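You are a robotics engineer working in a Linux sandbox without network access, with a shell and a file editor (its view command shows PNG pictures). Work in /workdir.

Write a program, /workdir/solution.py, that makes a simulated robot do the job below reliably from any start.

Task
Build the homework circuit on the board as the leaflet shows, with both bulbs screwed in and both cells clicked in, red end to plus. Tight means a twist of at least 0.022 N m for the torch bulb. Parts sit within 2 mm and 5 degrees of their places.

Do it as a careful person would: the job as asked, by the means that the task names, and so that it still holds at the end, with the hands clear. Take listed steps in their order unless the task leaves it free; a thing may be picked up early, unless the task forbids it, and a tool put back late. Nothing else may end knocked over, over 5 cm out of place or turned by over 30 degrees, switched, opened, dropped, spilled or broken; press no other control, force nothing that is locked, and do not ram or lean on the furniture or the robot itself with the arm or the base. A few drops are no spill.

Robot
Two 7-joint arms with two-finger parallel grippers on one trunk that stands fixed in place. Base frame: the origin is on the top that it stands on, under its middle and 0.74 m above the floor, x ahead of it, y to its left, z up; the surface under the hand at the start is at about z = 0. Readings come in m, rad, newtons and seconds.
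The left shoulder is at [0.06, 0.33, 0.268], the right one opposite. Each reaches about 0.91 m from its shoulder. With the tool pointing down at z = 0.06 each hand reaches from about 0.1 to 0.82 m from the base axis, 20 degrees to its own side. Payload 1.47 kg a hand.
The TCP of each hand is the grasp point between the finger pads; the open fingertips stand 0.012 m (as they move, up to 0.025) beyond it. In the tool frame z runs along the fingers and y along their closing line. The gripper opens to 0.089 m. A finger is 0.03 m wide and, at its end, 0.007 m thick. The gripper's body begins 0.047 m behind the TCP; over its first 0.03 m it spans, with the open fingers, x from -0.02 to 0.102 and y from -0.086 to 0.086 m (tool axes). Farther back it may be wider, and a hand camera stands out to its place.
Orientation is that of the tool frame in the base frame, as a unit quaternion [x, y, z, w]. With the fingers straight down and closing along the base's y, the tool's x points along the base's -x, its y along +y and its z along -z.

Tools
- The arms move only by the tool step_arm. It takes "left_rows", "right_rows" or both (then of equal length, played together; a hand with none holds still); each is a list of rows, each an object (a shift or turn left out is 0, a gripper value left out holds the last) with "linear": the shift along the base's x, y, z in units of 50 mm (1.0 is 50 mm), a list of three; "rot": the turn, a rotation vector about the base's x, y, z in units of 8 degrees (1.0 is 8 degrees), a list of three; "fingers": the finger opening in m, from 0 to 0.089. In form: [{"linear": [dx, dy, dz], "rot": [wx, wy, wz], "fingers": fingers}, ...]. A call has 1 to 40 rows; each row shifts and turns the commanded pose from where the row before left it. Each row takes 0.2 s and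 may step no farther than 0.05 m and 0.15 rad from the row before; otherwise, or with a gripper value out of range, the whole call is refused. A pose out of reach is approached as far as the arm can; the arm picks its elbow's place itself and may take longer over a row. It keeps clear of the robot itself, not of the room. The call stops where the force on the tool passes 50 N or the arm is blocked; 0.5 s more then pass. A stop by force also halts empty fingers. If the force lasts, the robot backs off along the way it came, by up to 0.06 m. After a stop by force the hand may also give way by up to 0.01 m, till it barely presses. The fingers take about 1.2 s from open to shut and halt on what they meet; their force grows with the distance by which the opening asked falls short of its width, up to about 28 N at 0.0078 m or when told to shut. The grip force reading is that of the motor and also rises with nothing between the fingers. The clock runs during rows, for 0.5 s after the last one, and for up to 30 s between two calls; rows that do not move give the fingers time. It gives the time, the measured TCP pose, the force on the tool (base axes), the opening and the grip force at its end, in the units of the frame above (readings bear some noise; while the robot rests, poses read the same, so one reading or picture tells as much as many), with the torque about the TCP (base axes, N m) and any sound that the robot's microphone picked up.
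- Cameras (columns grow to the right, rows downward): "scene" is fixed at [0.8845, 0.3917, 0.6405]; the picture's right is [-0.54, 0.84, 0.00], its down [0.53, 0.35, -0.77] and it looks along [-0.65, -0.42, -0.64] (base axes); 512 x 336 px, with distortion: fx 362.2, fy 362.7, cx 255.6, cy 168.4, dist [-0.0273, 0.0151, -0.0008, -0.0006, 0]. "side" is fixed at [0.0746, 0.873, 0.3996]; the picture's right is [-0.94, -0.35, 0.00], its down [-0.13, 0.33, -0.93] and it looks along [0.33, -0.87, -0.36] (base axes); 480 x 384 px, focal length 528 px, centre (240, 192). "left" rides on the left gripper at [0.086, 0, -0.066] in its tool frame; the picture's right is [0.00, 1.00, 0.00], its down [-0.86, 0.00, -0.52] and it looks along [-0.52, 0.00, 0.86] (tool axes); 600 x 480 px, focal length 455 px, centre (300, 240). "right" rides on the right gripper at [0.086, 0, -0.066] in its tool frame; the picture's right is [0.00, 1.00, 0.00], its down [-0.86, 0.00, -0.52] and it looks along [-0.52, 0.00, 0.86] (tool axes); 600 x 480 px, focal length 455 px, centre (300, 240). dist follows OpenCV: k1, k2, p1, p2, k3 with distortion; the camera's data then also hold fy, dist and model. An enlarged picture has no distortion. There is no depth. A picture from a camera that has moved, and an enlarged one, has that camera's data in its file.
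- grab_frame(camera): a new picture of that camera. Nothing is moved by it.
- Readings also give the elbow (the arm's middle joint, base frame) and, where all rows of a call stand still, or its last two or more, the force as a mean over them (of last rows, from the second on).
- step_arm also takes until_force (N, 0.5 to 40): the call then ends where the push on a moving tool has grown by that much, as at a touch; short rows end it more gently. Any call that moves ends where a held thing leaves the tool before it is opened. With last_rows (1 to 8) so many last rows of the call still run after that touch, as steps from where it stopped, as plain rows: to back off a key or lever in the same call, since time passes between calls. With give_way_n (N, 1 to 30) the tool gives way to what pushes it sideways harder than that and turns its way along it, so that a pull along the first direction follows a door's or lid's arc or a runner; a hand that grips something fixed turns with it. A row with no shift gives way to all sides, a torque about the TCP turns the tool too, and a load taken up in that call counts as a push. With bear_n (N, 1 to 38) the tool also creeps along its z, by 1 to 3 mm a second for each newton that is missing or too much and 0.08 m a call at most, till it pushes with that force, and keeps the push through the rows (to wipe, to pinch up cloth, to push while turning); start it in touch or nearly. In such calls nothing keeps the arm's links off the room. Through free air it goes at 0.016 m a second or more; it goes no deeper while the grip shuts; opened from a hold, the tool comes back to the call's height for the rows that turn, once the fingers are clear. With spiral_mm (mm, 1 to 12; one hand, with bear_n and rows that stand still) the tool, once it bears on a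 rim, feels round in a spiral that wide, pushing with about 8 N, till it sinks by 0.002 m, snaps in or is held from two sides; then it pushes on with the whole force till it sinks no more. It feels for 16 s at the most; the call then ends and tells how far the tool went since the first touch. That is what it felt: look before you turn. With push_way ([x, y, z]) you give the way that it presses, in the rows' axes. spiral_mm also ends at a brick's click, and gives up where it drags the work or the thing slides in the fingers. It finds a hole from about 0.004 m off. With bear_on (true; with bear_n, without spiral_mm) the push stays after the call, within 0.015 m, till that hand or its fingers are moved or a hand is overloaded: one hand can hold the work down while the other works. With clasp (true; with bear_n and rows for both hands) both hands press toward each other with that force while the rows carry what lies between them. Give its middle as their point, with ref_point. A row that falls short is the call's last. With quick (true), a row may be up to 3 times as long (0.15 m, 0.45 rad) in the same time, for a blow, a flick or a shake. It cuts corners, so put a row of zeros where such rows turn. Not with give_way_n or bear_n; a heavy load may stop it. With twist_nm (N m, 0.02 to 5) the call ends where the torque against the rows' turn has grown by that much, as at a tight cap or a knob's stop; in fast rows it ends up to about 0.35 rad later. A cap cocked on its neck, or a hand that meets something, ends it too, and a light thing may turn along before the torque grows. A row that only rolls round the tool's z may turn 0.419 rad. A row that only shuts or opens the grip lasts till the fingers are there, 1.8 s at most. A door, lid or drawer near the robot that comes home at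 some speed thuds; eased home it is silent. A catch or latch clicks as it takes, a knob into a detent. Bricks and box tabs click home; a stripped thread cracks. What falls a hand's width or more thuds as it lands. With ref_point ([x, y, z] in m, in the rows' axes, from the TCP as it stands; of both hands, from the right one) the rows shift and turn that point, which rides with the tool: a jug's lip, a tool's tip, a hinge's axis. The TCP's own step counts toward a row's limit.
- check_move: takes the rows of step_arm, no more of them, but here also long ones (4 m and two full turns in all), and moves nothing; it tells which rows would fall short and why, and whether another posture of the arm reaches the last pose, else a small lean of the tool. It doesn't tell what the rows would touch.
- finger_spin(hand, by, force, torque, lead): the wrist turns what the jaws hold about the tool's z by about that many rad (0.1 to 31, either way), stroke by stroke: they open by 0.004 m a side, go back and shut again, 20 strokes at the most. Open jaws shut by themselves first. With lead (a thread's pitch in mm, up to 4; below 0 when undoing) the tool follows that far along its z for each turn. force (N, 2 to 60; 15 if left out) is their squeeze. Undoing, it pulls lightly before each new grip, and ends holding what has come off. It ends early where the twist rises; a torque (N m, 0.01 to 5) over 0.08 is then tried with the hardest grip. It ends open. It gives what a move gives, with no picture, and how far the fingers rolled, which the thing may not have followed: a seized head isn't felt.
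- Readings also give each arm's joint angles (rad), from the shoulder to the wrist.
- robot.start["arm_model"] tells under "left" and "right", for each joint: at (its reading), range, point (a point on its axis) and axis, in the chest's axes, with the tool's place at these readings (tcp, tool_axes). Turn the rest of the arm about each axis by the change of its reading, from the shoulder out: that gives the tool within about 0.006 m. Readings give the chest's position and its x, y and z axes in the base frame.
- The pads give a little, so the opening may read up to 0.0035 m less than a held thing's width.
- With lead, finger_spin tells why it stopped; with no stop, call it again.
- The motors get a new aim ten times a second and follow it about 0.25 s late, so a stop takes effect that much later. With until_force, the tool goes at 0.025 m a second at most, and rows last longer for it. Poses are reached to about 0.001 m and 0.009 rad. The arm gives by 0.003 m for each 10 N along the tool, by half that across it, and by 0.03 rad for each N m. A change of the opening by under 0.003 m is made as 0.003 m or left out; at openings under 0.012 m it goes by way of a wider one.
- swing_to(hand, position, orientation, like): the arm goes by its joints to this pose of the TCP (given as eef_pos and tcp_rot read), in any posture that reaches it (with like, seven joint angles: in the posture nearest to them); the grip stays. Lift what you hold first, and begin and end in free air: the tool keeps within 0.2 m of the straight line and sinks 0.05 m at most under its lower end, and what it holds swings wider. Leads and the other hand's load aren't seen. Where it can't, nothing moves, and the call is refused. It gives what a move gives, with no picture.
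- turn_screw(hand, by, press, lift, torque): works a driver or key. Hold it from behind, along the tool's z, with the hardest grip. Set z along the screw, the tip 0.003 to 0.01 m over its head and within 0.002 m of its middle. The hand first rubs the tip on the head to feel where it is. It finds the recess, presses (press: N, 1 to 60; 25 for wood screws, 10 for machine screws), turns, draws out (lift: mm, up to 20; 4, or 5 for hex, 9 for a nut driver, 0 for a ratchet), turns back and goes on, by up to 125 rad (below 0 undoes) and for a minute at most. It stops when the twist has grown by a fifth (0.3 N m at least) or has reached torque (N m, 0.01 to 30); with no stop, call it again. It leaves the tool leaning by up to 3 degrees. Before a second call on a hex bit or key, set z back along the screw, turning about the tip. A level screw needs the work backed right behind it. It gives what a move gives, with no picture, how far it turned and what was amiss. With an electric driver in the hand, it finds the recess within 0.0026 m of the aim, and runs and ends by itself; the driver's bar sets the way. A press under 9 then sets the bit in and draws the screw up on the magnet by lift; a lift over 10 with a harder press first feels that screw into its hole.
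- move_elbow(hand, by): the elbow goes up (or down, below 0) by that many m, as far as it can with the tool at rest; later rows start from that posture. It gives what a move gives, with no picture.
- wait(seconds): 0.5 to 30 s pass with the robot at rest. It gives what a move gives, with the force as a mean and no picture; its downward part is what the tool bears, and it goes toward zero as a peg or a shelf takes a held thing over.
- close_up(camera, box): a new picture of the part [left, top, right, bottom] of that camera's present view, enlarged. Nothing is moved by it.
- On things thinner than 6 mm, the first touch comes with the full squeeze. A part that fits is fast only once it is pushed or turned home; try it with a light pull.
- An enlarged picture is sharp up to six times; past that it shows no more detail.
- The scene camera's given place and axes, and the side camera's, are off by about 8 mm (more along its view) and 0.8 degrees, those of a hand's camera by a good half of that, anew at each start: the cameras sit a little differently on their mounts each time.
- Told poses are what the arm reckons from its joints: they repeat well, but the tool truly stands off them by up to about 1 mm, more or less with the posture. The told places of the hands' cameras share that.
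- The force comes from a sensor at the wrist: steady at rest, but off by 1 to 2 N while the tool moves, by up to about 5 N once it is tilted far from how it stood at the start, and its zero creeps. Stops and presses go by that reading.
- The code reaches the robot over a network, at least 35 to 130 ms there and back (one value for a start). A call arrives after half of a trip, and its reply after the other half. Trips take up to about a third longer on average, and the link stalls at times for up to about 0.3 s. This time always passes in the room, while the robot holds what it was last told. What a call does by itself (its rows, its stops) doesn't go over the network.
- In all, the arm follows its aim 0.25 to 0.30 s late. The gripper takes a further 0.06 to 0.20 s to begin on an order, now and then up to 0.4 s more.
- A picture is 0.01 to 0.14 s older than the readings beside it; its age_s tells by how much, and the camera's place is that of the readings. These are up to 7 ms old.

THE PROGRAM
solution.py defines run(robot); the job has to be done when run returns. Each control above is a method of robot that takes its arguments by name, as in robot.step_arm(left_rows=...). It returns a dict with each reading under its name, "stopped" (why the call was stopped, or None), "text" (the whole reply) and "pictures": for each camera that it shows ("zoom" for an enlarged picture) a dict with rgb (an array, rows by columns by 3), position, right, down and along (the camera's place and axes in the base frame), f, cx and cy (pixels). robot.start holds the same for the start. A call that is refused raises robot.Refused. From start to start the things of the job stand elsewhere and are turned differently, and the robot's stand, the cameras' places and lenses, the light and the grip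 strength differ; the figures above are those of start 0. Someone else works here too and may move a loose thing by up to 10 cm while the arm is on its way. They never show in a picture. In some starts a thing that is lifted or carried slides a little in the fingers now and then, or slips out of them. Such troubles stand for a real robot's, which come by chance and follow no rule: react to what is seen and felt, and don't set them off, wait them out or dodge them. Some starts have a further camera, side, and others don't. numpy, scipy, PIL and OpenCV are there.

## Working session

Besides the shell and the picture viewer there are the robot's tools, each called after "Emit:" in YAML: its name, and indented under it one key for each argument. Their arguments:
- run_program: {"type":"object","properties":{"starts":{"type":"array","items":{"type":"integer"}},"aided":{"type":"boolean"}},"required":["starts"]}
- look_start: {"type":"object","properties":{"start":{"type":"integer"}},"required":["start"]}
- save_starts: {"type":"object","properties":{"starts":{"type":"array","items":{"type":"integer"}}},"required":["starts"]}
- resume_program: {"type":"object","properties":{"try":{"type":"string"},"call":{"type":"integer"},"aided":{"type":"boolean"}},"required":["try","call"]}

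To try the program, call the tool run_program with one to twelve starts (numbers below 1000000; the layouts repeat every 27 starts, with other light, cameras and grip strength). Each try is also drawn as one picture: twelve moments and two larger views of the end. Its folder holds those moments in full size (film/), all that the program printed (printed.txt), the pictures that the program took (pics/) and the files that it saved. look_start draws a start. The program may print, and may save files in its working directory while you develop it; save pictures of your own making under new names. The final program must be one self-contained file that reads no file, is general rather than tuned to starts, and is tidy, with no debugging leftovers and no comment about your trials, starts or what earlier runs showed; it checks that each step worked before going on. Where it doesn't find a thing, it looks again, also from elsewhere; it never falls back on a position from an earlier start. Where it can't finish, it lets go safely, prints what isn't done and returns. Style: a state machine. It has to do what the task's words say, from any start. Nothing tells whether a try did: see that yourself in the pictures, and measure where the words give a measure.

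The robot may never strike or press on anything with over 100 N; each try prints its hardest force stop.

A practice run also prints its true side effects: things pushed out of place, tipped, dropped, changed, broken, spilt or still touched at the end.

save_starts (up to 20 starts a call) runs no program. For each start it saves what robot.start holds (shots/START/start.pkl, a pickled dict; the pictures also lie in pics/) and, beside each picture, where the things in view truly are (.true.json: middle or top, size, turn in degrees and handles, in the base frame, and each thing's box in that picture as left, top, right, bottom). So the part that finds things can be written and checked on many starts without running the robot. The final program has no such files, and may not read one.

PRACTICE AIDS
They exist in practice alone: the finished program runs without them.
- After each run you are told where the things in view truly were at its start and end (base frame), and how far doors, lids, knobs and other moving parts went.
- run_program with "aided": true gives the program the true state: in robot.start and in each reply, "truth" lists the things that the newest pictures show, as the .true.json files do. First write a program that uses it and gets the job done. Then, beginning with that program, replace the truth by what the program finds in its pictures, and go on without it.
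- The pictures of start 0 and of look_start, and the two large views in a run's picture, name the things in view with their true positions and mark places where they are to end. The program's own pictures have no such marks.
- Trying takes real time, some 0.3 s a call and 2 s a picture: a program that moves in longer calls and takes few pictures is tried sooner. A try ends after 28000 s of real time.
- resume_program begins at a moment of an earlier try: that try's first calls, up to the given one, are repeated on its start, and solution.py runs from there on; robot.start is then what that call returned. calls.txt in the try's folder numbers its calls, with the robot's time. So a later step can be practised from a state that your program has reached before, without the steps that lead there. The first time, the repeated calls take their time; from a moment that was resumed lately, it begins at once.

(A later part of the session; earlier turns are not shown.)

Emit:
run_program:
  starts: [1007,56791,1005,599994,293923,725627,112431,155173,975218,193542,674062,129635]

```text
start 1007: the program ran to its end; ended at 1071 s after 632 calls; force stops 0; side effects: none; picture: runs/041_start1007/film.png
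truly, at the start (base frame, m): blue link middle [0.163, 0.008, 0.008], turned 42.0 degrees; blue link middle [0.391, 0.273, 0.008], turned 28.0 degrees; blue link middle [0.197, 0.336, 0.008], turned -145.0 degrees; blue link middle [0.219, 0.275, 0.008], turned -179.0 degrees; blue link middle [0.141, 0.151, 0.008], turned 23.0 degrees; red switch block middle [0.116, 0.068, 0.014], turned 3.0 degrees; green resistor block middle [0.458, 0.292, 0.011], turned 60.0 degrees; yellow bulb holder middle [0.125, -0.133, 0.013], turned -99.0 degrees; yellow bulb holder middle [0.222, -0.269, 0.013], turned 141.0 degrees; torch bulb middle [0.228, -0.188, 0.007], turned 164.0 degrees; red-tipped cell middle [0.18, -0.077, 0.007], turned 147.0 degrees; torch bulb middle [0.486, -0.093, 0.007], turned -103.0 degrees; red-tipped cell middle [0.442, -0.033, 0.007], turned -117.0 degrees; circuit leaflet middle [0.616, 0.036, 0.133], turned -91.0 degrees; bulb and cell rack middle [0.395, -0.173, 0.007], turned -90.0 degrees; wooden push knob middle [0.365, 0.475, 0.017], turned -90.0 degrees
truly, at the end (base frame, m): blue link middle [0.315, 0.14, 0.02], turned 90.0 degrees; blue link middle [0.35, 0.175, 0.02], turned -180.0 degrees; blue link middle [0.35, -0.035, 0.02], turned -180.0 degrees; blue link middle [0.28, 0.105, 0.02], turned 0.0 degrees; blue link middle [0.315, 0.0, 0.02], turned 90.0 degrees; red switch block middle [0.385, 0.0, 0.026], turned 90.0 degrees; green resistor block middle [0.28, 0.035, 0.023], turned 0.0 degrees; yellow bulb holder middle [0.315, 0.07, 0.025], turned -89.0 degrees; yellow bulb holder middle [0.245, 0.07, 0.025], turned -90.0 degrees; torch bulb middle [0.315, 0.07, 0.043], turned 13.0 degrees; red-tipped cell middle [0.385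, 0.14, 0.023], turned -90.0 degrees; torch bulb middle [0.245, 0.07, 0.043], turned 71.0 degrees; red-tipped cell middle [0.385, 0.07, 0.023], turned -90.0 degrees; steel barrel middle [0.245, 0.565, 0.045], turned -90.0 degrees; white piston middle [0.34, 0.565, 0.066], turned -90.0 degrees
real 1134 s, 632 calls, 104 pictures

start 56791: the program ran to its end; ended at 1325 s after 788 calls; force stops 0; side effects: none; picture: runs/041_start56791/film.png
truly, at the start (base frame, m): blue link middle [0.411, 0.302, 0.008], turned -164.0 degrees; blue link middle [0.167, -0.048, 0.008], turned 60.0 degrees; blue link middle [0.206, 0.284, 0.008], turned 63.0 degrees; blue link middle [0.474, 0.235, 0.008], turned -116.0 degrees; blue link middle [0.484, 0.38, 0.008], turned 102.0 degrees; red switch block middle [0.229, -0.214, 0.014], turned 8.0 degrees; green resistor block middle [0.312, 0.267, 0.011], turned -124.0 degrees; yellow bulb holder middle [0.138, -0.119, 0.013], turned 41.0 degrees; yellow bulb holder middle [0.294, -0.27, 0.013], turned -59.0 degrees; torch bulb middle [0.424, 0.024, 0.007], turned -19.0 degrees; red-tipped cell middle [0.308, -0.115, 0.007], turned -64.0 degrees; torch bulb middle [0.395, -0.263, 0.007], turned 106.0 degrees; red-tipped cell middle [0.196, 0.089, 0.007], turned -90.0 degrees; circuit leaflet middle [0.598, -0.027, 0.133], turned -91.0 degrees; wooden push knob middle [0.365, 0.475, 0.017], turned -90.0 degrees; white piston middle [0.34, 0.565, 0.066], turned -90.0 degrees
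truly, at the end (base frame, m): blue link middle [0.28, 0.105, 0.02], turned 0.0 degrees; blue link middle [0.315, 0.14, 0.02], turned 90.0 degrees; blue link middle [0.315, 0.0, 0.02], turned -89.0 degrees; blue link middle [0.35, -0.035, 0.02], turned 180.0 degrees; blue link middle [0.35, 0.175, 0.02], turned 0.0 degrees; red switch block middle [0.385, 0.0, 0.026], turned 90.0 degrees; green resistor block middle [0.28, 0.035, 0.023], turned 180.0 degrees; yellow bulb holder middle [0.245, 0.07, 0.025], turned 91.0 degrees; yellow bulb holder middle [0.315, 0.07, 0.025], turned -89.0 degrees; torch bulb middle [0.315, 0.07, 0.043], turned 13.0 degrees; red-tipped cell middle [0.385, 0.07, 0.023], turned -90.0 degrees; torch bulb middle [0.245, 0.07, 0.043], turned -93.0 degrees; red-tipped cell middle [0.385, 0.14, 0.023], turned -90.0 degrees; steel barrel middle [0.245, 0.565, 0.045], turned -90.0 degrees
carry: the left arm did not get to where it was sent: stopped (left hand): the held thing left the tool; the commanded pose is now the measured one
the link has slipped out of the fingers
carry: the right arm did not get to where it was sent: stopped (right hand): the held thing left the tool; the commanded pose is now the measured one
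the link has slipped out of the fingers
real 1451 s, 788 calls, 129 pictures

start 1005: the program ran to its end; ended at 1504 s after 840 calls; force stops 0; side effects: none; picture: runs/041_start1005/film.png
truly, at the start (base frame, m): blue link middle [0.339, 0.318, 0.008], turned -167.0 degrees; blue link middle [0.551, 0.264, 0.008], turned 153.0 degrees; blue link middle [0.173, 0.258, 0.008], turned 80.0 degrees; blue link middle [0.444, 0.374, 0.008], turned 167.0 degrees; blue link middle [0.128, 0.142, 0.008], turned 134.0 degrees; red switch block middle [0.148, 0.053, 0.014], turned 162.0 degrees; green resistor block middle [0.416, 0.189, 0.011], turned 155.0 degrees; yellow bulb holder middle [0.254, -0.167, 0.013], turned -9.0 degrees; yellow bulb holder middle [0.08, -0.145, 0.013], turned 123.0 degrees; torch bulb middle [0.556, -0.303, 0.007], turned 88.0 degrees; red-tipped cell middle [0.171, -0.377, 0.007], turned 120.0 degrees; torch bulb middle [0.232, -0.25, 0.007], turned -110.0 degrees; red-tipped cell middle [0.159, -0.166, 0.007], turned 7.0 degrees; circuit leaflet middle [0.571, -0.035, 0.133], turned -91.0 degrees; wooden push knob middle [0.365, 0.425, 0.017], turned -90.0 degrees; bulb and cell rack middle [0.395, -0.223, 0.007], turned -90.0 degrees
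truly, at the end (base frame, m): blue link middle [0.35, 0.125, 0.02], turned 0.0 degrees; blue link middle [0.28, 0.055, 0.02], turned 1.0 degrees; blue link middle [0.35, -0.085, 0.02], turned 0.0 degrees; blue link middle [0.315, 0.09, 0.02], turned -90.0 degrees; blue link middle [0.315, -0.05, 0.02], turned -90.0 degrees; red switch block middle [0.385, -0.05, 0.026], turned -90.0 degrees; green resistor block middle [0.28, -0.015, 0.023], turned 180.0 degrees; yellow bulb holder middle [0.315, 0.019, 0.025], turned 89.0 degrees; yellow bulb holder middle [0.245, 0.02, 0.025], turned 90.0 degrees; torch bulb middle [0.245, 0.02, 0.043], turned -73.0 degrees; red-tipped cell middle [0.385, 0.09, 0.023], turned -90.0 degrees; torch bulb middle [0.315, 0.019, 0.043], turned 168.0 degrees; red-tipped cell middle [0.385, 0.02, 0.023], turned -90.0 degrees; steel barrel middle [0.245, 0.515, 0.045], turned -90.0 degrees
the fingers did not get hold of the switch
carry: there is no clear way for the arm
carry: there is no clear way for the arm
real 1662 s, 838 calls, 124 pictures

start 599994: the program ran to its end; ended at 1431 s after 844 calls; force stops 0; side effects: none; picture: runs/041_start599994/film.png
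truly, at the start (base frame, m): blue link middle [0.18, 0.007, 0.008], turned -61.0 degrees; blue link middle [0.042, 0.211, 0.008], turned 93.0 degrees; blue link middle [0.201, 0.198, 0.008], turned 33.0 degrees; blue link middle [0.301, 0.331, 0.008], turned -48.0 degrees; blue link middle [0.118, 0.219, 0.008], turned -60.0 degrees; red switch block middle [0.221, -0.195, 0.014], turned 41.0 degrees; green resistor block middle [0.441, 0.348, 0.011], turned -178.0 degrees; yellow bulb holder middle [0.183, -0.261, 0.013], turned 175.0 degrees; yellow bulb holder middle [0.444, -0.121, 0.013], turned 27.0 degrees; torch bulb middle [0.475, -0.297, 0.007], turned -112.0 degrees; red-tipped cell middle [0.122, -0.102, 0.007], turned 180.0 degrees; torch bulb middle [0.477, -0.138, 0.008], turned -158.0 degrees; red-tipped cell middle [0.191, -0.071, 0.007], turned -132.0 degrees; circuit leaflet middle [0.603, 0.043, 0.133], turned -90.0 degrees; bulb and cell rack middle [0.388, -0.247, 0.007], turned -82.0 degrees; wooden push knob middle [0.365, 0.425, 0.017], turned -90.0 degrees
truly, at the end (base frame, m): blue link middle [0.315, 0.09, 0.02], turned -90.0 degrees; blue link middle [0.35, -0.085, 0.02], turned -180.0 degrees; blue link middle [0.28, 0.055, 0.02], turned 0.0 degrees; blue link middle [0.35, 0.125, 0.02], turned 0.0 degrees; blue link middle [0.315, -0.05, 0.02], turned -90.0 degrees; red switch block middle [0.385, -0.05, 0.026], turned -90.0 degrees; green resistor block middle [0.28, -0.015, 0.023], turned 180.0 degrees; yellow bulb holder middle [0.245, 0.02, 0.025], turned 89.0 degrees; yellow bulb holder middle [0.315, 0.02, 0.025], turned 89.0 degrees; torch bulb middle [0.315, 0.02, 0.043], turned 23.0 degrees; red-tipped cell middle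 [0.385, 0.09, 0.023], turned -90.0 degrees; torch bulb middle [0.245, 0.02, 0.043], turned -109.0 degrees; red-tipped cell middle [0.385, 0.02, 0.023], turned -90.0 degrees; steel barrel middle [0.245, 0.515, 0.045], turned -90.0 degrees
the fingers did not get hold of the cell
the bulb is not where it was
approach: there is no room for the fingers at the bulb
the fingers did not get hold of the bulb
real 1493 s, 844 calls, 132 pictures

start 293923: the program ran to its end; ended at 998 s after 599 calls; force stops 0; side effects: none; picture: runs/041_start293923/film.png
truly, at the start (base frame, m): blue link middle [0.285, 0.689, 0.008], turned 175.0 degrees; blue link middle [0.327, 0.753, 0.008], turned 59.0 degrees; blue link middle [0.286, 0.634, 0.008], turned 173.0 degrees; blue link middle [0.365, 0.632, 0.008], turned 166.0 degrees; blue link middle [0.144, 0.572, 0.008], turned -48.0 degrees; red switch block middle [0.185, 0.447, 0.014], turned -115.0 degrees; green resistor block middle [0.252, 0.589, 0.011], turned 15.0 degrees; yellow bulb holder middle [0.157, 0.347, 0.013], turned 81.0 degrees; yellow bulb holder middle [0.244, 0.055, 0.013], turned 110.0 degrees; torch bulb middle [0.086, 0.135, 0.007], turned -134.0 degrees; red-tipped cell middle [0.324, 0.021, 0.007], turned -106.0 degrees; torch bulb middle [0.228, 0.117, 0.007], turned -109.0 degrees; red-tipped cell middle [0.251, 0.214, 0.007], turned 111.0 degrees; orange seal ring middle [0.228, 0.82, 0.004], turned -90.0 degrees; steel barrel middle [0.245, 0.915, 0.045], turned -90.0 degrees; rubber buffer middle [0.3, 0.825, 0.007], turned -90.0 degrees
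truly, at the end (base frame, m): blue link middle [0.315, 0.49, 0.02], turned -90.0 degrees; blue link middle [0.35, 0.525, 0.02], turned 180.0 degrees; blue link middle [0.315, 0.35, 0.02], turned 90.0 degrees; blue link middle [0.28, 0.455, 0.02], turned -180.0 degrees; blue link middle [0.35, 0.315, 0.02], turned 0.0 degrees; red switch block middle [0.385, 0.349, 0.026], turned 90.0 degrees; green resistor block middle [0.281, 0.385, 0.023], turned 0.0 degrees; yellow bulb holder middle [0.245, 0.42, 0.025], turned 91.0 degrees; yellow bulb holder middle [0.315, 0.42, 0.025], turned 90.0 degrees; torch bulb middle [0.315, 0.42, 0.043], turned 29.0 degrees; red-tipped cell middle [0.385, 0.42, 0.023], turned -90.0 degrees; torch bulb middle [0.245, 0.42, 0.043], turned 109.0 degrees; red-tipped cell middle [0.385, 0.49, 0.023], turned -91.0 degrees; orange seal ring middle [0.228, 0.82, 0.004], turned -90.0 degrees; steel barrel middle [0.245, 0.915, 0.045], turned -90.0 degrees; rubber buffer middle [0.3, 0.825, 0.007], turned -90.0 degrees
real 1118 s, 599 calls, 101 pictures

start 725627: the program ran to its end; ended at 2033 s after 1180 calls; force stops 0; side effects: none; picture: runs/041_start725627/film.png
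truly, at the start (base frame, m): blue link middle [0.11, 0.207, 0.008], turned 60.0 degrees; blue link middle [0.453, 0.194, 0.008], turned 77.0 degrees; blue link middle [0.146, 0.031, 0.008], turned 177.0 degrees; blue link middle [0.017, 0.223, 0.008], turned 95.0 degrees; blue link middle [0.209, 0.213, 0.008], turned -171.0 degrees; red switch block middle [0.557, -0.281, 0.014], turned 85.0 degrees; green resistor block middle [0.387, 0.232, 0.011], turned 112.0 degrees; yellow bulb holder middle [0.26, -0.346, 0.013], turned -160.0 degrees; yellow bulb holder middle [0.154, -0.253, 0.013], turned -44.0 degrees; torch bulb middle [0.461, 0.087, 0.007], turned -39.0 degrees; red-tipped cell middle [0.308, -0.187, 0.007], turned 90.0 degrees; torch bulb middle [0.296, -0.246, 0.007], turned -96.0 degrees; red-tipped cell middle [0.173, -0.142, 0.007], turned 151.0 degrees; circuit leaflet middle [0.601, -0.023, 0.133], turned -88.0 degrees; wooden push knob middle [0.365, 0.425, 0.017], turned -90.0 degrees; white piston middle [0.34, 0.515, 0.066], turned -90.0 degrees
truly, at the end (base frame, m): blue link middle [0.11, 0.207, 0.008], turned 60.0 degrees; blue link middle [0.453, 0.194, 0.008], turned 77.0 degrees; blue link middle [0.146, 0.031, 0.008], turned 177.0 degrees; blue link middle [0.017, 0.223, 0.008], turned 95.0 degrees; blue link middle [0.209, 0.213, 0.008], turned -171.0 degrees; red switch block middle [0.385, -0.05, 0.026], turned -90.0 degrees; green resistor block middle [0.28, -0.015, 0.023], turned 180.0 degrees; yellow bulb holder middle [0.315, 0.02, 0.025], turned 90.0 degrees; yellow bulb holder middle [0.166, -0.051, 0.013], turned -150.0 degrees; torch bulb middle [0.461, 0.087, 0.007], turned -39.0 degrees; red-tipped cell middle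 [0.308, -0.187, 0.007], turned 90.0 degrees; torch bulb middle [0.296, -0.246, 0.007], turned -96.0 degrees; red-tipped cell middle [0.173, -0.142, 0.007], turned 151.0 degrees; steel barrel middle [0.245, 0.515, 0.045], turned -90.0 degrees; red crossbar middle [0.212, 0.87, 0.007], turned -90.0 degrees
the switch is not where it was
not found: switch
grasp: the holder did not come up with the hand: stopped in row 7 (left hand): the held thing left the tool; the commanded pose is now the measured one
the holder has slipped out of the fingers
the holder is not where it was
the holder is not where it was
the holder is not where it was
approach: there is no clear way for the arm
approach: there is no clear way for the arm
the holder is not where it was
the holder is not where it was
the holder is not where it was
the holder is not where it was
the holder is not where it was
approach: there is no clear way for the arm
the holder is not where it was
giving up after too many setbacks in a row
not done: the holder at (-0.070, 0.000) on the board
not done: the link at (0.035, 0.105) on the board
not done: the link at (0.000, 0.070) on the board
not done: the link at (-0.035, 0.035) on the board
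not done: the link at (0.000, -0.070) on the board
not done: the link at (0.035, -0.105) on the board
not done: the cell at (0.070, 0.000) on the board
not done: the cell at (0.070, 0.070) on the board
not done: the bulb at (0.000, 0.000) on the board
not done: the bulb at (-0.070, 0.000) on the board
real 2131 s, 1180 calls, 224 pictures

start 112431: the program ran to its end; ended at 1104 s after 641 calls; force stops 0; side effects: none; picture: runs/041_start112431/film.png
truly, at the start (base frame, m): blue link middle [0.558, 0.244, 0.008], turned 107.0 degrees; blue link middle [0.403, 0.165, 0.008], turned 102.0 degrees; blue link middle [0.148, -0.04, 0.008], turned 106.0 degrees; blue link middle [0.21, 0.173, 0.008], turned 61.0 degrees; blue link middle [0.16, -0.12, 0.008], turned 179.0 degrees; red switch block middle [0.129, -0.188, 0.014], turned 71.0 degrees; green resistor block middle [0.204, 0.097, 0.011], turned 151.0 degrees; yellow bulb holder middle [0.51, -0.35, 0.013], turned 21.0 degrees; yellow bulb holder middle [0.289, -0.457, 0.013], turned -129.0 degrees; torch bulb middle [0.434, -0.216, 0.007], turned -164.0 degrees; red-tipped cell middle [0.221, -0.389, 0.007], turned 48.0 degrees; torch bulb middle [0.195, -0.215, 0.007], turned 110.0 degrees; red-tipped cell middle [0.335, -0.298, 0.009], turned 162.0 degrees; circuit leaflet middle [0.571, -0.057, 0.133], turned -91.0 degrees; wooden push knob middle [0.365, 0.325, 0.017], turned -90.0 degrees; bulb and cell rack middle [0.397, -0.321, 0.007], turned -86.0 degrees
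truly, at the end (base frame, m): blue link middle [0.35, -0.185, 0.02], turned -180.0 degrees; blue link middle [0.315, -0.01, 0.02], turned 90.0 degrees; blue link middle [0.28, -0.045, 0.02], turned 1.0 degrees; blue link middle [0.315, -0.15, 0.02], turned -90.0 degrees; blue link middle [0.35, 0.025, 0.02], turned 0.0 degrees; red switch block middle [0.385, -0.15, 0.026], turned -90.0 degrees; green resistor block middle [0.28, -0.115, 0.023], turned -180.0 degrees; yellow bulb holder middle [0.315, -0.08, 0.025], turned 89.0 degrees; yellow bulb holder middle [0.245, -0.08, 0.025], turned 91.0 degrees; torch bulb middle [0.245, -0.08, 0.043], turned 93.0 degrees; red-tipped cell middle [0.385, -0.01, 0.023], turned -90.0 degrees; torch bulb middle [0.315, -0.08, 0.043], turned 166.0 degrees; red-tipped cell middle [0.385, -0.08, 0.023], turned -90.0 degrees
real 1221 s, 640 calls, 103 pictures

start 155173: the program ran to its end; ended at 1136 s after 673 calls; force stops 0; side effects: none; picture: runs/041_start155173/film.png
truly, at the start (base frame, m): blue link middle [0.195, 0.096, 0.008], turned 9.0 degrees; blue link middle [0.389, 0.133, 0.008], turned 19.0 degrees; blue link middle [0.362, 0.257, 0.008], turned 63.0 degrees; blue link middle [0.283, 0.237, 0.008], turned -106.0 degrees; blue link middle [0.169, -0.027, 0.008], turned 69.0 degrees; red switch block middle [0.175, -0.236, 0.014], turned -160.0 degrees; green resistor block middle [0.306, 0.112, 0.011], turned -47.0 degrees; yellow bulb holder middle [0.439, -0.369, 0.013], turned 170.0 degrees; yellow bulb holder middle [0.153, -0.145, 0.013], turned 7.0 degrees; torch bulb middle [0.311, -0.259, 0.007], turned -120.0 degrees; red-tipped cell middle [0.574, -0.36, 0.007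], turned 169.0 degrees; torch bulb middle [0.338, -0.35, 0.012], turned 79.0 degrees; red-tipped cell middle [0.239, -0.386, 0.007], turned 146.0 degrees; circuit leaflet middle [0.589, -0.074, 0.133], turned -81.0 degrees; wooden push knob middle [0.365, 0.325, 0.017], turned -90.0 degrees; bulb and cell rack middle [0.336, -0.347, 0.007], turned -83.0 degrees
truly, at the end (base frame, m): blue link middle [0.35, -0.185, 0.02], turned 180.0 degrees; blue link middle [0.28, -0.045, 0.02], turned -180.0 degrees; blue link middle [0.35, 0.025, 0.02], turned 0.0 degrees; blue link middle [0.315, -0.01, 0.02], turned 90.0 degrees; blue link middle [0.315, -0.15, 0.02], turned 90.0 degrees; red switch block middle [0.385, -0.15, 0.026], turned -90.0 degrees; green resistor block middle [0.28, -0.115, 0.023], turned 180.0 degrees; yellow bulb holder middle [0.245, -0.08, 0.025], turned 91.0 degrees; yellow bulb holder middle [0.315, -0.081, 0.025], turned -91.0 degrees; torch bulb middle [0.315, -0.081, 0.043], turned -30.0 degrees; red-tipped cell middle [0.385, -0.01, 0.023], turned -90.0 degrees; torch bulb middle [0.245, -0.08, 0.043], turned 168.0 degrees; red-tipped cell middle [0.385, -0.08, 0.023], turned -90.0 degrees
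the bulb is not where it was
real 1178 s, 672 calls, 113 pictures

start 975218: the program ran to its end; ended at 1247 s after 747 calls; force stops 0; side effects: none; picture: runs/041_start975218/film.png
truly, at the start (base frame, m): blue link middle [0.429, 0.035, 0.008], turned -91.0 degrees; blue link middle [0.1, -0.085, 0.008], turned 84.0 degrees; blue link middle [0.407, 0.222, 0.008], turned -90.0 degrees; blue link middle [0.137, 0.096, 0.008], turned -179.0 degrees; blue link middle [0.167, 0.036, 0.008], turned -18.0 degrees; red switch block middle [0.262, -0.437, 0.014], turned 143.0 degrees; green resistor block middle [0.195, 0.145, 0.011], turned -102.0 degrees; yellow bulb holder middle [0.211, -0.317, 0.013], turned -12.0 degrees; yellow bulb holder middle [0.103, -0.199, 0.013], turned -58.0 degrees; torch bulb middle [0.197, -0.171, 0.007], turned -18.0 degrees; red-tipped cell middle [0.491, -0.4, 0.007], turned -169.0 degrees; torch bulb middle [0.412, -0.397, 0.007], turned -63.0 degrees; red-tipped cell middle [0.152, -0.131, 0.007], turned -50.0 degrees; wooden push knob middle [0.365, 0.325, 0.017], turned -90.0 degrees; white plug middle [0.559, -0.49, 0.005], turned 0.0 degrees; bulb and cell rack middle [0.395, -0.323, 0.007], turned -90.0 degrees
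truly, at the end (base frame, m): blue link middle [0.35, -0.185, 0.02], turned -180.0 degrees; blue link middle [0.315, -0.15, 0.02], turned 90.0 degrees; blue link middle [0.28, -0.045, 0.02], turned 180.0 degrees; blue link middle [0.35, 0.025, 0.02], turned 180.0 degrees; blue link middle [0.315, -0.01, 0.02], turned -90.0 degrees; red switch block middle [0.385, -0.15, 0.026], turned -90.0 degrees; green resistor block middle [0.28, -0.115, 0.023], turned -180.0 degrees; yellow bulb holder middle [0.315, -0.08, 0.025], turned -89.0 degrees; yellow bulb holder middle [0.245, -0.08, 0.025], turned 90.0 degrees; torch bulb middle [0.315, -0.08, 0.043], turned -14.0 degrees; red-tipped cell middle [0.385, -0.01, 0.023], turned -90.0 degrees; torch bulb middle [0.245, -0.08, 0.043], turned 110.0 degrees; red-tipped cell middle [0.385, -0.08, 0.023], turned -90.0 degrees
the fingers did not get hold of the bulb
real 1351 s, 747 calls, 124 pictures

start 193542: the program ran to its end; ended at 1208 s after 703 calls; force stops 0; side effects: none; picture: runs/041_start193542/film.png
truly, at the start (base frame, m): blue link middle [0.339, 0.318, 0.008], turned -167.0 degrees; blue link middle [0.551, 0.264, 0.008], turned 153.0 degrees; blue link middle [0.173, 0.258, 0.008], turned 80.0 degrees; blue link middle [0.444, 0.374, 0.008], turned 167.0 degrees; blue link middle [0.128, 0.142, 0.008], turned 134.0 degrees; red switch block middle [0.148, 0.053, 0.014], turned 162.0 degrees; green resistor block middle [0.416, 0.189, 0.011], turned 155.0 degrees; yellow bulb holder middle [0.254, -0.167, 0.013], turned -9.0 degrees; yellow bulb holder middle [0.08, -0.145, 0.013], turned 123.0 degrees; torch bulb middle [0.556, -0.303, 0.007], turned 88.0 degrees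; red-tipped cell middle [0.171, -0.377, 0.007], turned 120.0 degrees; torch bulb middle [0.232, -0.25, 0.007], turned -110.0 degrees; red-tipped cell middle [0.159, -0.166, 0.007], turned 7.0 degrees; wooden push knob middle [0.365, 0.425, 0.017], turned -90.0 degrees; circuit leaflet middle [0.571, -0.035, 0.133], turned -91.0 degrees; rubber buffer middle [0.3, 0.425, 0.007], turned -90.0 degrees
truly, at the end (base frame, m): blue link middle [0.35, 0.125, 0.02], turned 180.0 degrees; blue link middle [0.28, 0.055, 0.02], turned 0.0 degrees; blue link middle [0.35, -0.085, 0.02], turned 180.0 degrees; blue link middle [0.315, 0.09, 0.02], turned 90.0 degrees; blue link middle [0.315, -0.05, 0.02], turned -90.0 degrees; red switch block middle [0.385, -0.05, 0.026], turned -90.0 degrees; green resistor block middle [0.28, -0.015, 0.023], turned -180.0 degrees; yellow bulb holder middle [0.315, 0.02, 0.025], turned 89.0 degrees; yellow bulb holder middle [0.245, 0.02, 0.025], turned -90.0 degrees; torch bulb middle [0.245, 0.02, 0.043], turned -74.0 degrees; red-tipped cell middle [0.385, 0.09, 0.023], turned -90.0 degrees; torch bulb middle [0.315, 0.02, 0.043], turned -153.0 degrees; red-tipped cell middle [0.385, 0.02, 0.023], turned -90.0 degrees; steel barrel middle [0.245, 0.515, 0.045], turned -90.0 degrees; red crossbar middle [0.212, 0.87, 0.007], turned -90.0 degrees
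real 1325 s, 703 calls, 113 pictures

start 674062: the program ran to its end; ended at 1190 s after 664 calls; force stops 0; side effects: none; picture: runs/041_start674062/film.png
truly, at the start (base frame, m): blue link middle [0.352, 0.201, 0.008], turned 4.0 degrees; blue link middle [0.307, 0.301, 0.008], turned 142.0 degrees; blue link middle [0.118, 0.218, 0.008], turned -110.0 degrees; blue link middle [0.445, 0.346, 0.008], turned -95.0 degrees; blue link middle [0.169, 0.325, 0.008], turned -102.0 degrees; red switch block middle [0.156, 0.015, 0.014], turned -66.0 degrees; green resistor block middle [0.364, 0.272, 0.011], turned -87.0 degrees; yellow bulb holder middle [0.305, -0.303, 0.013], turned -91.0 degrees; yellow bulb holder middle [0.168, 0.111, 0.013], turned 123.0 degrees; torch bulb middle [0.576, -0.263, 0.007], turned 36.0 degrees; red-tipped cell middle [0.127, -0.189, 0.007], turned 81.0 degrees; torch bulb middle [0.492, -0.278, 0.007], turned -123.0 degrees; red-tipped cell middle [0.288, -0.202, 0.007], turned -122.0 degrees; circuit leaflet middle [0.588, 0.106, 0.133], turned -95.0 degrees; wooden push knob middle [0.365, 0.425, 0.017], turned -90.0 degrees; rubber buffer middle [0.3, 0.425, 0.007], turned -90.0 degrees
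truly, at the end (base frame, m): blue link middle [0.315, 0.09, 0.02], turned -90.0 degrees; blue link middle [0.35, 0.125, 0.02], turned 180.0 degrees; blue link middle [0.315, -0.051, 0.02], turned -90.0 degrees; blue link middle [0.28, 0.055, 0.02], turned 180.0 degrees; blue link middle [0.35, -0.085, 0.02], turned 0.0 degrees; red switch block middle [0.385, -0.05, 0.026], turned -90.0 degrees; green resistor block middle [0.28, -0.015, 0.023], turned 180.0 degrees; yellow bulb holder middle [0.315, 0.02, 0.025], turned -89.0 degrees; yellow bulb holder middle [0.245, 0.02, 0.025], turned 91.0 degrees; torch bulb middle [0.245, 0.02, 0.043], turned 73.0 degrees; red-tipped cell middle [0.385, 0.09, 0.023], turned -90.0 degrees; torch bulb middle [0.315, 0.02, 0.043], turned 32.0 degrees; red-tipped cell middle [0.385, 0.02, 0.023], turned -90.0 degrees; steel barrel middle [0.245, 0.515, 0.045], turned -90.0 degrees; red crossbar middle [0.212, 0.87, 0.007], turned -90.0 degrees
real 1337 s, 662 calls, 105 pictures

start 129635: the program ran to its end; ended at 1308 s after 750 calls; force stops 0; side effects: none; picture: runs/041_start129635/film.png
truly, at the start (base frame, m): blue link middle [0.163, 0.008, 0.008], turned 42.0 degrees; blue link middle [0.391, 0.272, 0.008], turned 28.0 degrees; blue link middle [0.197, 0.336, 0.008], turned -145.0 degrees; blue link middle [0.22, 0.275, 0.008], turned -179.0 degrees; blue link middle [0.142, 0.151, 0.008], turned 23.0 degrees; red switch block middle [0.116, 0.068, 0.014], turned 3.0 degrees; green resistor block middle [0.458, 0.292, 0.011], turned 60.0 degrees; yellow bulb holder middle [0.125, -0.133, 0.013], turned -99.0 degrees; yellow bulb holder middle [0.222, -0.269, 0.013], turned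 141.0 degrees; torch bulb middle [0.228, -0.188, 0.007], turned 164.0 degrees; red-tipped cell middle [0.18, -0.077, 0.007], turned 147.0 degrees; torch bulb middle [0.486, -0.093, 0.007], turned -103.0 degrees; red-tipped cell middle [0.442, -0.033, 0.007], turned -117.0 degrees; circuit leaflet middle [0.616, 0.036, 0.133], turned -91.0 degrees; bulb and cell rack middle [0.395, -0.173, 0.007], turned -90.0 degrees; wooden push knob middle [0.365, 0.475, 0.017], turned -90.0 degrees
truly, at the end (base frame, m): blue link middle [0.315, 0.14, 0.02], turned 90.0 degrees; blue link middle [0.35, 0.175, 0.02], turned 0.0 degrees; blue link middle [0.35, -0.035, 0.02], turned -180.0 degrees; blue link middle [0.28, 0.104, 0.02], turned 0.0 degrees; blue link middle [0.315, 0.0, 0.02], turned 90.0 degrees; red switch block middle [0.385, 0.0, 0.026], turned 90.0 degrees; green resistor block middle [0.28, 0.035, 0.023], turned 0.0 degrees; yellow bulb holder middle [0.245, 0.07, 0.025], turned -91.0 degrees; yellow bulb holder middle [0.315, 0.07, 0.025], turned 91.0 degrees; torch bulb middle [0.315, 0.07, 0.043], turned 13.0 degrees; red-tipped cell middle [0.385, 0.07, 0.023], turned -90.0 degrees; torch bulb middle [0.245, 0.07, 0.043], turned 71.0 degrees; red-tipped cell middle [0.385, 0.14, 0.023], turned -90.0 degrees; steel barrel middle [0.245, 0.565, 0.045], turned -90.0 degrees; white piston middle [0.34, 0.565, 0.066], turned -90.0 degrees
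carry: the left arm did not get to where it was sent: stopped (left hand): the held thing left the tool; the commanded pose is now the measured one
the resistor has slipped out of the fingers
carry: the right arm did not get to where it was sent: stopped (right hand): the held thing left the tool; the commanded pose is now the measured one
the link has slipped out of the fingers
real 1369 s, 750 calls, 122 pictures
```

```bash
cd /workdir; cat tools/story.sh; tools/story.sh 041_start725627 | cut -c1-200 | head -70
```

```text
#!/bin/sh
# story.sh RUN [from [to]]
grep -n "== approach\|== shove\|>>\|FALL" /workdir/runs/$1/log.txt | awk -F: -v a=${2:-0} -v b=${3:-99999} '$1>=a && $1<=b' | sed "s/Grip(yaw=/(/; s/ lean=//; s/ offset=//; s/, shallow=False//; s/, shallow=True/,S/; s/, room=0.0045//; s/, room=0.0028/,n/; s/== approach t=[0-9]* //; s/left/l/; s/right (/r (/; s/; the commanded.*//; s/  */ /g; s/-> \[.*//" | grep -v "forced fall\|has slipped out\|not done" | cut -c1-${W:-130}
59:switch r (0,-15,0.0) slot cost 3.7 [ 0.557 -0.282 0.008] 
64:>> the switch is not where it was
130:>> not found: switch
132:resistor r (0,0,0.0) slot cost 0.4 [0.387 0.231 0.008] 
169:holder l (0,15,0.0) slot cost 1.5 [ 0.261 -0.348 0.008] 
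204:holder l (270,-30,0.0) TABLE cost 3.7 [ 0.155 -0.254 0.008] 
224:holder l (0,0,0.0) slot cost 0.5 [ 0.26 -0.16 0.008] 
236:>> grasp: the holder did not come up with the hand: stopped in row 7 (l hand): the held thing left the tool
277:switch r (180,0,-0.006) slot cost 2.0 [ 0.507 -0.292 0.008] 
312:holder l (180,0,0.0,n) TABLE cost 0.4 [ 0.272 -0.169 0.009] 
333:holder l (90,-12,-0.011,n) TABLE cost 2.4 [ 0.26 -0.16 0.009] 
338:>> the holder is not where it was
353:holder l (270,0,-0.004,S,n) TABLE cost 4.5 [ 0.261 -0.162 0.011] 
358:>> the holder is not where it was
372:holder l (270,0,-0.007,n) TABLE cost 5.7 [ 0.261 -0.162 0.009] 
378:>> the holder is not where it was
392:holder l (270,50,0.0,n) TABLE cost 6.4 [ 0.261 -0.162 0.009] 
395:>> approach: there is no clear way for the arm
398:holder l (270,50,0.007,n) TABLE cost 7.1 [ 0.261 -0.162 0.009] 
401:>> approach: there is no clear way for the arm
404:holder l (90,-12,-0.011,n) TABLE cost 8.4 [ 0.261 -0.162 0.009] 
409:>> the holder is not where it was
423:holder l (90,0,-0.007,n) TABLE cost 10.7 [ 0.261 -0.162 0.009] 
429:>> the holder is not where it was
443:holder l (90,0,-0.004,S,n) TABLE cost 11.5 [ 0.261 -0.161 0.009] 
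449:>> the holder is not where it was
462:holder l (270,0,-0.011,S,n) TABLE cost 9.1 [ 0.261 -0.162 0.009] 
468:>> the holder is not where it was
482:holder l (90,0,-0.011,S,n) TABLE cost 13.1 [ 0.261 -0.162 0.011] 
487:>> the holder is not where it was
501:holder l (90,50,0.004,n) TABLE cost 14.4 [ 0.261 -0.162 0.009] 
504:>> approach: there is no clear way for the arm
507:holder l (270,-12,-0.011,n) TABLE cost 16.4 [ 0.261 -0.162 0.009] 
512:>> the holder is not where it was
525:holder l (90,50,0.007,n) TABLE cost 12.9 [ 0.261 -0.162 0.011] 
579:>> giving up after too many setbacks in a row
591:>> real 2131 s, 1180 calls, 224 pictures
```

```bash
cd /workdir; cat src/f_find.py
```

```text
# ---------------------------------------------------------------------------------------------------------------------
# Finding the parts
# ---------------------------------------------------------------------------------------------------------------------

# For each colour, the hues in degrees and the saturations at which it begins, is full, stays full and ends.
# Yellow turns amber on a face that is lit by way of the table.
COLOURS = {
    "red": ((-35, -20, 9, 16), (0.35, 0.55, 1, 2)),
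    "wood": ((8, 15, 30, 35), (0.3, 0.42, 0.84, 0.95)),
    "brass": ((22, 28, 40, 44), (0.35, 0.55, 1, 2)),
    "amber": ((24, 29, 70, 85), (0.74, 0.82, 1, 2)),
    "yellow": ((37, 42, 70, 85), (0.25, 0.45, 1, 2)),
    "green": ((70, 95, 160, 180), (0.2, 0.4, 1, 2)),
    "blue": ((185, 200, 245, 270), (0.2, 0.4, 1, 2)),
    "pale": ((-62, -61, 301, 302), (-1, 0, 0.35, 0.58)),
}

# How far a fit may move a part along and about its own axes.
LYING_SPREAD = np.array([0.01, 0.01, 0.01, 0.01, 0.1, 0.3])
TUMBLED_SPREAD = np.array([0.005] * 3 + [0.2] * 3)

# Points (x, y) on a block's long faces: plain ones, and those of its holes and of the fitting on its top.
PLAIN_SPOTS = [(-0.023, 0), (0.023, 0), *itertools.product((-0.011, 0.011), (-0.0055, 0.0055))]
MARK_SPOTS = [(-0.017, 0), (0.017, 0), (-0.004, 0), (0.004, 0)]
FACE_MARKS = {0: (1, 1, 1, 1), 90: (0, 0, 0, 0), 180: (1, 1, 0, 0), 270: (0, 0, 0, 0)}


def likeness(colours, name):
    """How much balanced colours are of the named one, from 0 to 1."""
    hue, saturation, value = cv2.split(cv2.cvtColor(colours, cv2.COLOR_RGB2HSV))
    bands = [COLOURS[name]] + [COLOURS["amber"]] * (name == "yellow")
    return np.max([np.interp((hue + 60) % 360 - 60, hues, (0, 1, 1, 0))
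                   * np.interp(saturation * value / (value + 6), saturations, (0, 1, 1, 0))
                   for hues, saturations in bands], axis=0)


def outline(solid, view, pose):
    """Points on a solid's outline in a view, with the outline's direction there."""
    pixels = view.project(apply(pose, solid.points))
    hull = cv2.convexHull(pixels.astype(np.float32), returnPoints=False)[:, 0]
    ahead = np.roll(hull, -1)
    lengths = np.linalg.norm(pixels[ahead] - pixels[hull], axis=1) + 1e-9
    count = int(np.linalg.norm(solid.box.half) / 0.0005) + 4
    marks = (np.arange(count) + 0.5) / count * lengths.sum()
    side = np.searchsorted(lengths.cumsum(), marks)
    sides = (solid.points[ahead] - solid.points[hull])[side]
    points = solid.points[ahead][side] - sides * ((lengths.cumsum()[side] - marks) / lengths[side])[:, None]
    return points, unit(sides), np.ptp(pixels, axis=0).max()


def fit_part(kind, views, pose, spread, reaches, hiders=()):
    def seek(view, pose, reach):
        found = []
        for solid in SOLIDS[kind]:
            def out_of_colour(profile):
                like = likeness(profile, solid.colour)
                step = np.linalg.norm(slope(profile), axis=-1) * 60 / (profile.max((1, 2))[:, None] + 40)
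                inside, outside = np.roll(like, 4, 1), np.roll(like, -4, 1)
                return step * inside * (1 - (0.7 if solid.colour == "pale" else 0.95) * outside)

            points, tangents, size = outline(solid, view, pose)
            if size > 14 or kind in ROUND or not found:
                others = [other.box.moved(pose) for other in SOLIDS[kind] if other is not solid]
                found.append(seek_edges(view, pose, points, tangents, solid.box.pose[None, :3, 3], reach, out_of_colour,
                                        [*others, *hiders]))
        return Edges(view, *(np.concatenate([getattr(edges, name) for edges in found])
                             for name in ("points", "normals", "lines")), sum(edges.sought for edges in found))

    return settle(seek, views, pose, spread, reaches)


def masks(view, colour):
    """Where a colour shows. What is pale comes in two: bright like a bulb's glass, and grey like its thread."""
    mask = likeness(view.colours(), colour) > 0.5
    if colour != "pale":
        return [mask]
    value = view.rgb.max(-1) * mask
    brightest = np.maximum(cv2.dilate(value, np.ones((25, 25))), 100)
    return [value > 0.75 * brightest, (value > 0.25 * brightest) & (value < 0.75 * brightest)]


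def patches(view, colour, height, known):
    """The level poses of the patches of a colour that have about the size of a part or of a bulb's piece."""
    least, most = (60, 500) if colour == "pale" else (130, 2600)
    for mask in masks(view, colour):
        mask = cv2.morphologyEx((mask & ~silhouettes(view, known, 0.001)).astype(np.uint8), cv2.MORPH_OPEN,
                                np.ones((3, 3)))
        mask = cv2.morphologyEx(mask, cv2.MORPH_CLOSE, np.ones((3, 3)))
        for contour in cv2.findContours(mask, cv2.RETR_LIST, cv2.CHAIN_APPROX_SIMPLE)[0]:
            if cv2.contourArea(contour, oriented=True) > -40:
                continue
            hull = view.on_level(cv2.convexHull(contour)[:, 0], height)[:, :2] * 1000
            moments = cv2.moments(hull.astype(np.float32))
            if least < moments["m00"] < most and np.ptp(hull, axis=0).max() < 1.7 * np.sqrt(most):
                yaw = 0.5 * np.arctan2(2 * moments["mu11"], moments["mu20"] - moments["mu02"])
                yield shift(*np.array([moments["m10"], moments["m01"]]) / moments["m00"] / 1000) @ turn(z=yaw)


def filled(kind, view, pose, hiders=()):
    """How far a part's body shows its colours where it is thought to be, from 0 to 1."""
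    shares, values = [], []
    for solid in SOLIDS[kind][:2 if kind in ROUND else 1]:
        middle = solid.box.pose[:3, 3]
        rim = outline(solid, view, pose)[0]
        points = apply(pose, np.concatenate([middle + share * (rim - middle) for share in (0.45, 0.75)]))
        for box in [*view.fingers(), *hiders, *(other.box.moved(pose) for other in SOLIDS[kind] if other is not solid)]:
            points = points[~box.hides(points, view.eye)]
        colours = view.at(view.project(points)) * view.camera.gains
        if len(colours) > 5:
            shares.append(likeness(colours[None], solid.colour).mean() / (0.85 if kind == "bulb" else 0.65))
            values.append(np.median(colours))
    if kind == "bulb" and len(values) == 2 and pose[2, 0] > -0.5:
        shares.append(np.interp(values[1] / (values[0] + 1), (0.85, 0.95), (1, 0)))
    return min(1.0, min(shares, default=0))


def sureness(kind, fit, hiders=()):
    """For each view of a fit, how well the part's outline and its colour show there."""
    return fit.shares() * [filled(kind, edges.view, fit.pose, hiders) for edges in fit.edges]


def level_spread(pose, aside=0.01, up=0.0001, tilt=0.001):
    """The spread for a fit that may move and turn a part on the level, but hardly lift or tilt it."""
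    upright = np.arange(3) == abs(pose[2, :3]).argmax()
    return np.append(np.where(upright, up, aside), np.where(upright, 0.3, tilt))


def fit_guessed(kind, views, guesses, hiders):
    """The fit of a part that lies about as one of these guesses in the first view, or None."""
    shown = np.array([filled(kind, views[0], guess, hiders) for guess in guesses])
    fits = [fit_part(kind, views[:1], guesses[index], level_spread(guesses[index]), (0.008, 0.004, 0.0015), hiders)
            for index in (-shown).argsort()[:4] if shown[index] > max(0.3, shown.max() - 0.4)]
    best = max(fits, key=lambda fit: sureness(kind, fit, hiders)[0], default=None)
    if best is None or sureness(kind, best, hiders)[0] < 0.5:
        return None
    return fit_part(kind, views, best.pose, LYING_SPREAD, (0.006, 0.004, 0.002, 0.002), hiders)


def fit_lying(kind, views, patch, hiders):
    """The fit of a part that lies the right way up at a patch of its first colour in the first view, or None."""
    if kind == "bulb":
        places = [turn(z=way) @ shift(back) for way in np.arange(0, 360, 30) * DEG for back in (0, -0.0145)]
    else:
        places = [turn(z=way) @ shift(0.007) for way in (0, np.pi)] if kind == "cell" else [np.eye(4)]
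    return fit_guessed(kind, views, [patch @ place @ LYINGS[kind][0] for place in places], hiders)


def fit_fallen_bulb(kind, views, patch, hiders):
    """The fit of a bulb that lies at a pale patch in the first view or stands there on its glass, or None."""
    fits = [fit_lying(kind, views, patch, hiders), fit_guessed(kind, views, [patch @ LYINGS[kind][1]], hiders)]
    return max(filter(None, fits), key=lambda fit: sureness(kind, fit, hiders).mean(), default=None)


def marked(fit, hiders):
    """How well the marks on a block's faces agree with the way up of its fit, from 0 to 1."""
    agreed = total = 1e-3
    for (roll, marks), edges in itertools.product(FACE_MARKS.items(), fit.edges):
        view, face = edges.view, fit.pose @ turn(x=roll * DEG) @ shift(z=BLOCK_HALF[1 if roll % 180 else 2])
        points = apply(face, np.insert(MARK_SPOTS + PLAIN_SPOTS, 2, 0, axis=1))
        weights = np.full(len(points), max(view.pixels(unit(view.eye - face[:3, 3]) @ face[:3, 2], face) - 250, 0))
        for box in [*view.fingers(), *hiders]:
            weights[box.hides(points, view.eye)] = 0
        colours = view.at(view.project(points))
        if len(colours) == len(points) and weights[4:].astype(bool).sum() > 2:
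            plain = np.median(colours[4:][weights[4:] > 0], axis=0)
            contrast = np.linalg.norm(colours[:4] - plain, axis=1) / (np.linalg.norm(plain) + 5)
            agreed += weights[:4] @ (1 - abs(np.interp(contrast, (0.1, 0.4), (0, 1)) - marks))
            total += weights[:4].sum()
    return agreed / total


def fit_rolled(kind, views, pose, hiders):
    """The fit of a part whose length lies about as in this pose, but whose way up is not known."""
    reaches = (0.004, 0.002, 0.001)
    if kind in ROUND:
        return fit_part(kind, views, pose, TUMBLED_SPREAD * (1, 1, 1, 0.01, 1, 1), reaches, hiders)
    fits = [fit_part(kind, views, pose @ turn(x=roll * DEG), TUMBLED_SPREAD, reaches, hiders) for roll in (0, 30, 60)]
    pose = max(fits, key=lambda fit: fit.share).pose
    fits = [fit_part(kind, views, pose @ turn(x=roll * DEG), TUMBLED_SPREAD, reaches[1:], hiders)
            for roll in FACE_MARKS]
    return max(fits, key=lambda fit: fit.share + 3 * marked(fit, hiders))


def fit_tumbled(kind, views, patch, hiders):
    """The fit of a part that lies anyhow at a patch of its first colour in the first view, or None.

    Guesses at its middle and direction are bred till it lies within its colours in all the views.
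    """
    solids, dice = SOLIDS[kind][:2 if kind in ROUND else 1], np.random.default_rng(0)
    cores = [[(x, *(solid.box.half[1:].min() - 0.0015) * np.array([np.cos(a), np.sin(a)]))
              for x in solid.box.pose[0, 3] + np.linspace(-1, 1, 5) * (solid.box.half[0] - 0.0015)
              for a in np.arange(0, 360, 60) * DEG] for solid in solids]
    maps = []
    for view, (solid, core) in itertools.product(views, zip(solids, cores)):
        closing = np.ones((int(view.pixels(0.008, patch)) + 1,) * 2)
        like = cv2.morphologyEx(likeness(view.colours(), solid.colour), cv2.MORPH_CLOSE, closing)
        like[silhouettes(view, [*view.fingers(), *hiders], 0.001)] = 0.5
        maps.append((view, cv2.blur(like, closing[::2, ::2].shape), core))

    def poses(guesses):
        along = unit(guesses[:, 3:])
        across = unit(np.cross((0, 1e-6, 1), along))
        found = np.tile(np.eye(4), (len(guesses), 1, 1))
        found[:, :3] = np.stack([along, across, np.cross(along, across), guesses[:, :3]], -1)
        return found

    middles = views[0].on_level(views[0].project(patch[:3, 3] + (0, 0, 0.008)), dice.uniform(0.007, 0.04, (600, 1)))
    guesses = np.hstack([middles, unit(dice.normal(size=(600, 3)))])
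    for stir in np.geomspace(1, 0.1, 8):
        guesses = guesses + stir * dice.normal(size=guesses.shape) * np.repeat((0.005, 0.25), 3)
        scores = np.mean([ndimage.map_coordinates(like, view.project(apply(poses(guesses), core)).T[::-1], order=0,
                                                  cval=0.5).mean(0) for view, like, core in maps], axis=0)
        guesses = guesses[np.repeat((-scores).argsort()[:40], 15)]
    return fit_rolled(kind, views, poses(guesses[:1])[0], hiders) if scores.max() > 0.6 else None


def seen_part(kind, fit, hiders):
    """How surely the views show a fitted part (0 unless two of them do), and that part."""
    part, best = Part(kind, fit.pose), np.sort(np.append(sureness(kind, fit, hiders), (0, 0)))[::-1][:3]
    if part.lies_flat():
        part.pose = part.flattened()
    return best[1] * (0.003 < fit.pose[2, 3] < 0.06), best.mean(), part


def find_parts(kind, count, views, known, level, fit_at, least):
    """So many parts of a kind, outside the known boxes, that two views show at least so surely; the surest first."""
    def taken(place, parts):
        return any(box.distance(place) < 0.003 for box in known + [box for part in parts for box in part.boxes()])

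    found, certain = [], []
    for view, patch in ((view, patch) for view in views
                        for patch in patches(view, SOLIDS[kind][0].colour, level + 0.008, known)):
        if len(certain) == count:
            break
        middle = patch[:3, 3] + (0, 0, level + 0.008)
        others = [other for other in views if other is not view and other.shows(other.project(middle), 15)]
        hiders = [box for box in known if box.distance(middle) < 0.07]
        fit = not taken(middle, certain) and fit_at(kind, [view, *others], shift(z=level) @ patch, hiders)
        if fit:
            second, mean, part = seen_part(kind, fit, hiders)
            if second > least and not taken(part.pose[:3, 3], certain):
                found.append((mean, part))
                certain += [part] * int(mean > 0.9)
    parts = []
    for _, part in sorted(found, key=lambda item: -item[0]):
        if not taken(part.pose[:3, 3], parts):
            parts.append(part)
    return parts[:count]
```

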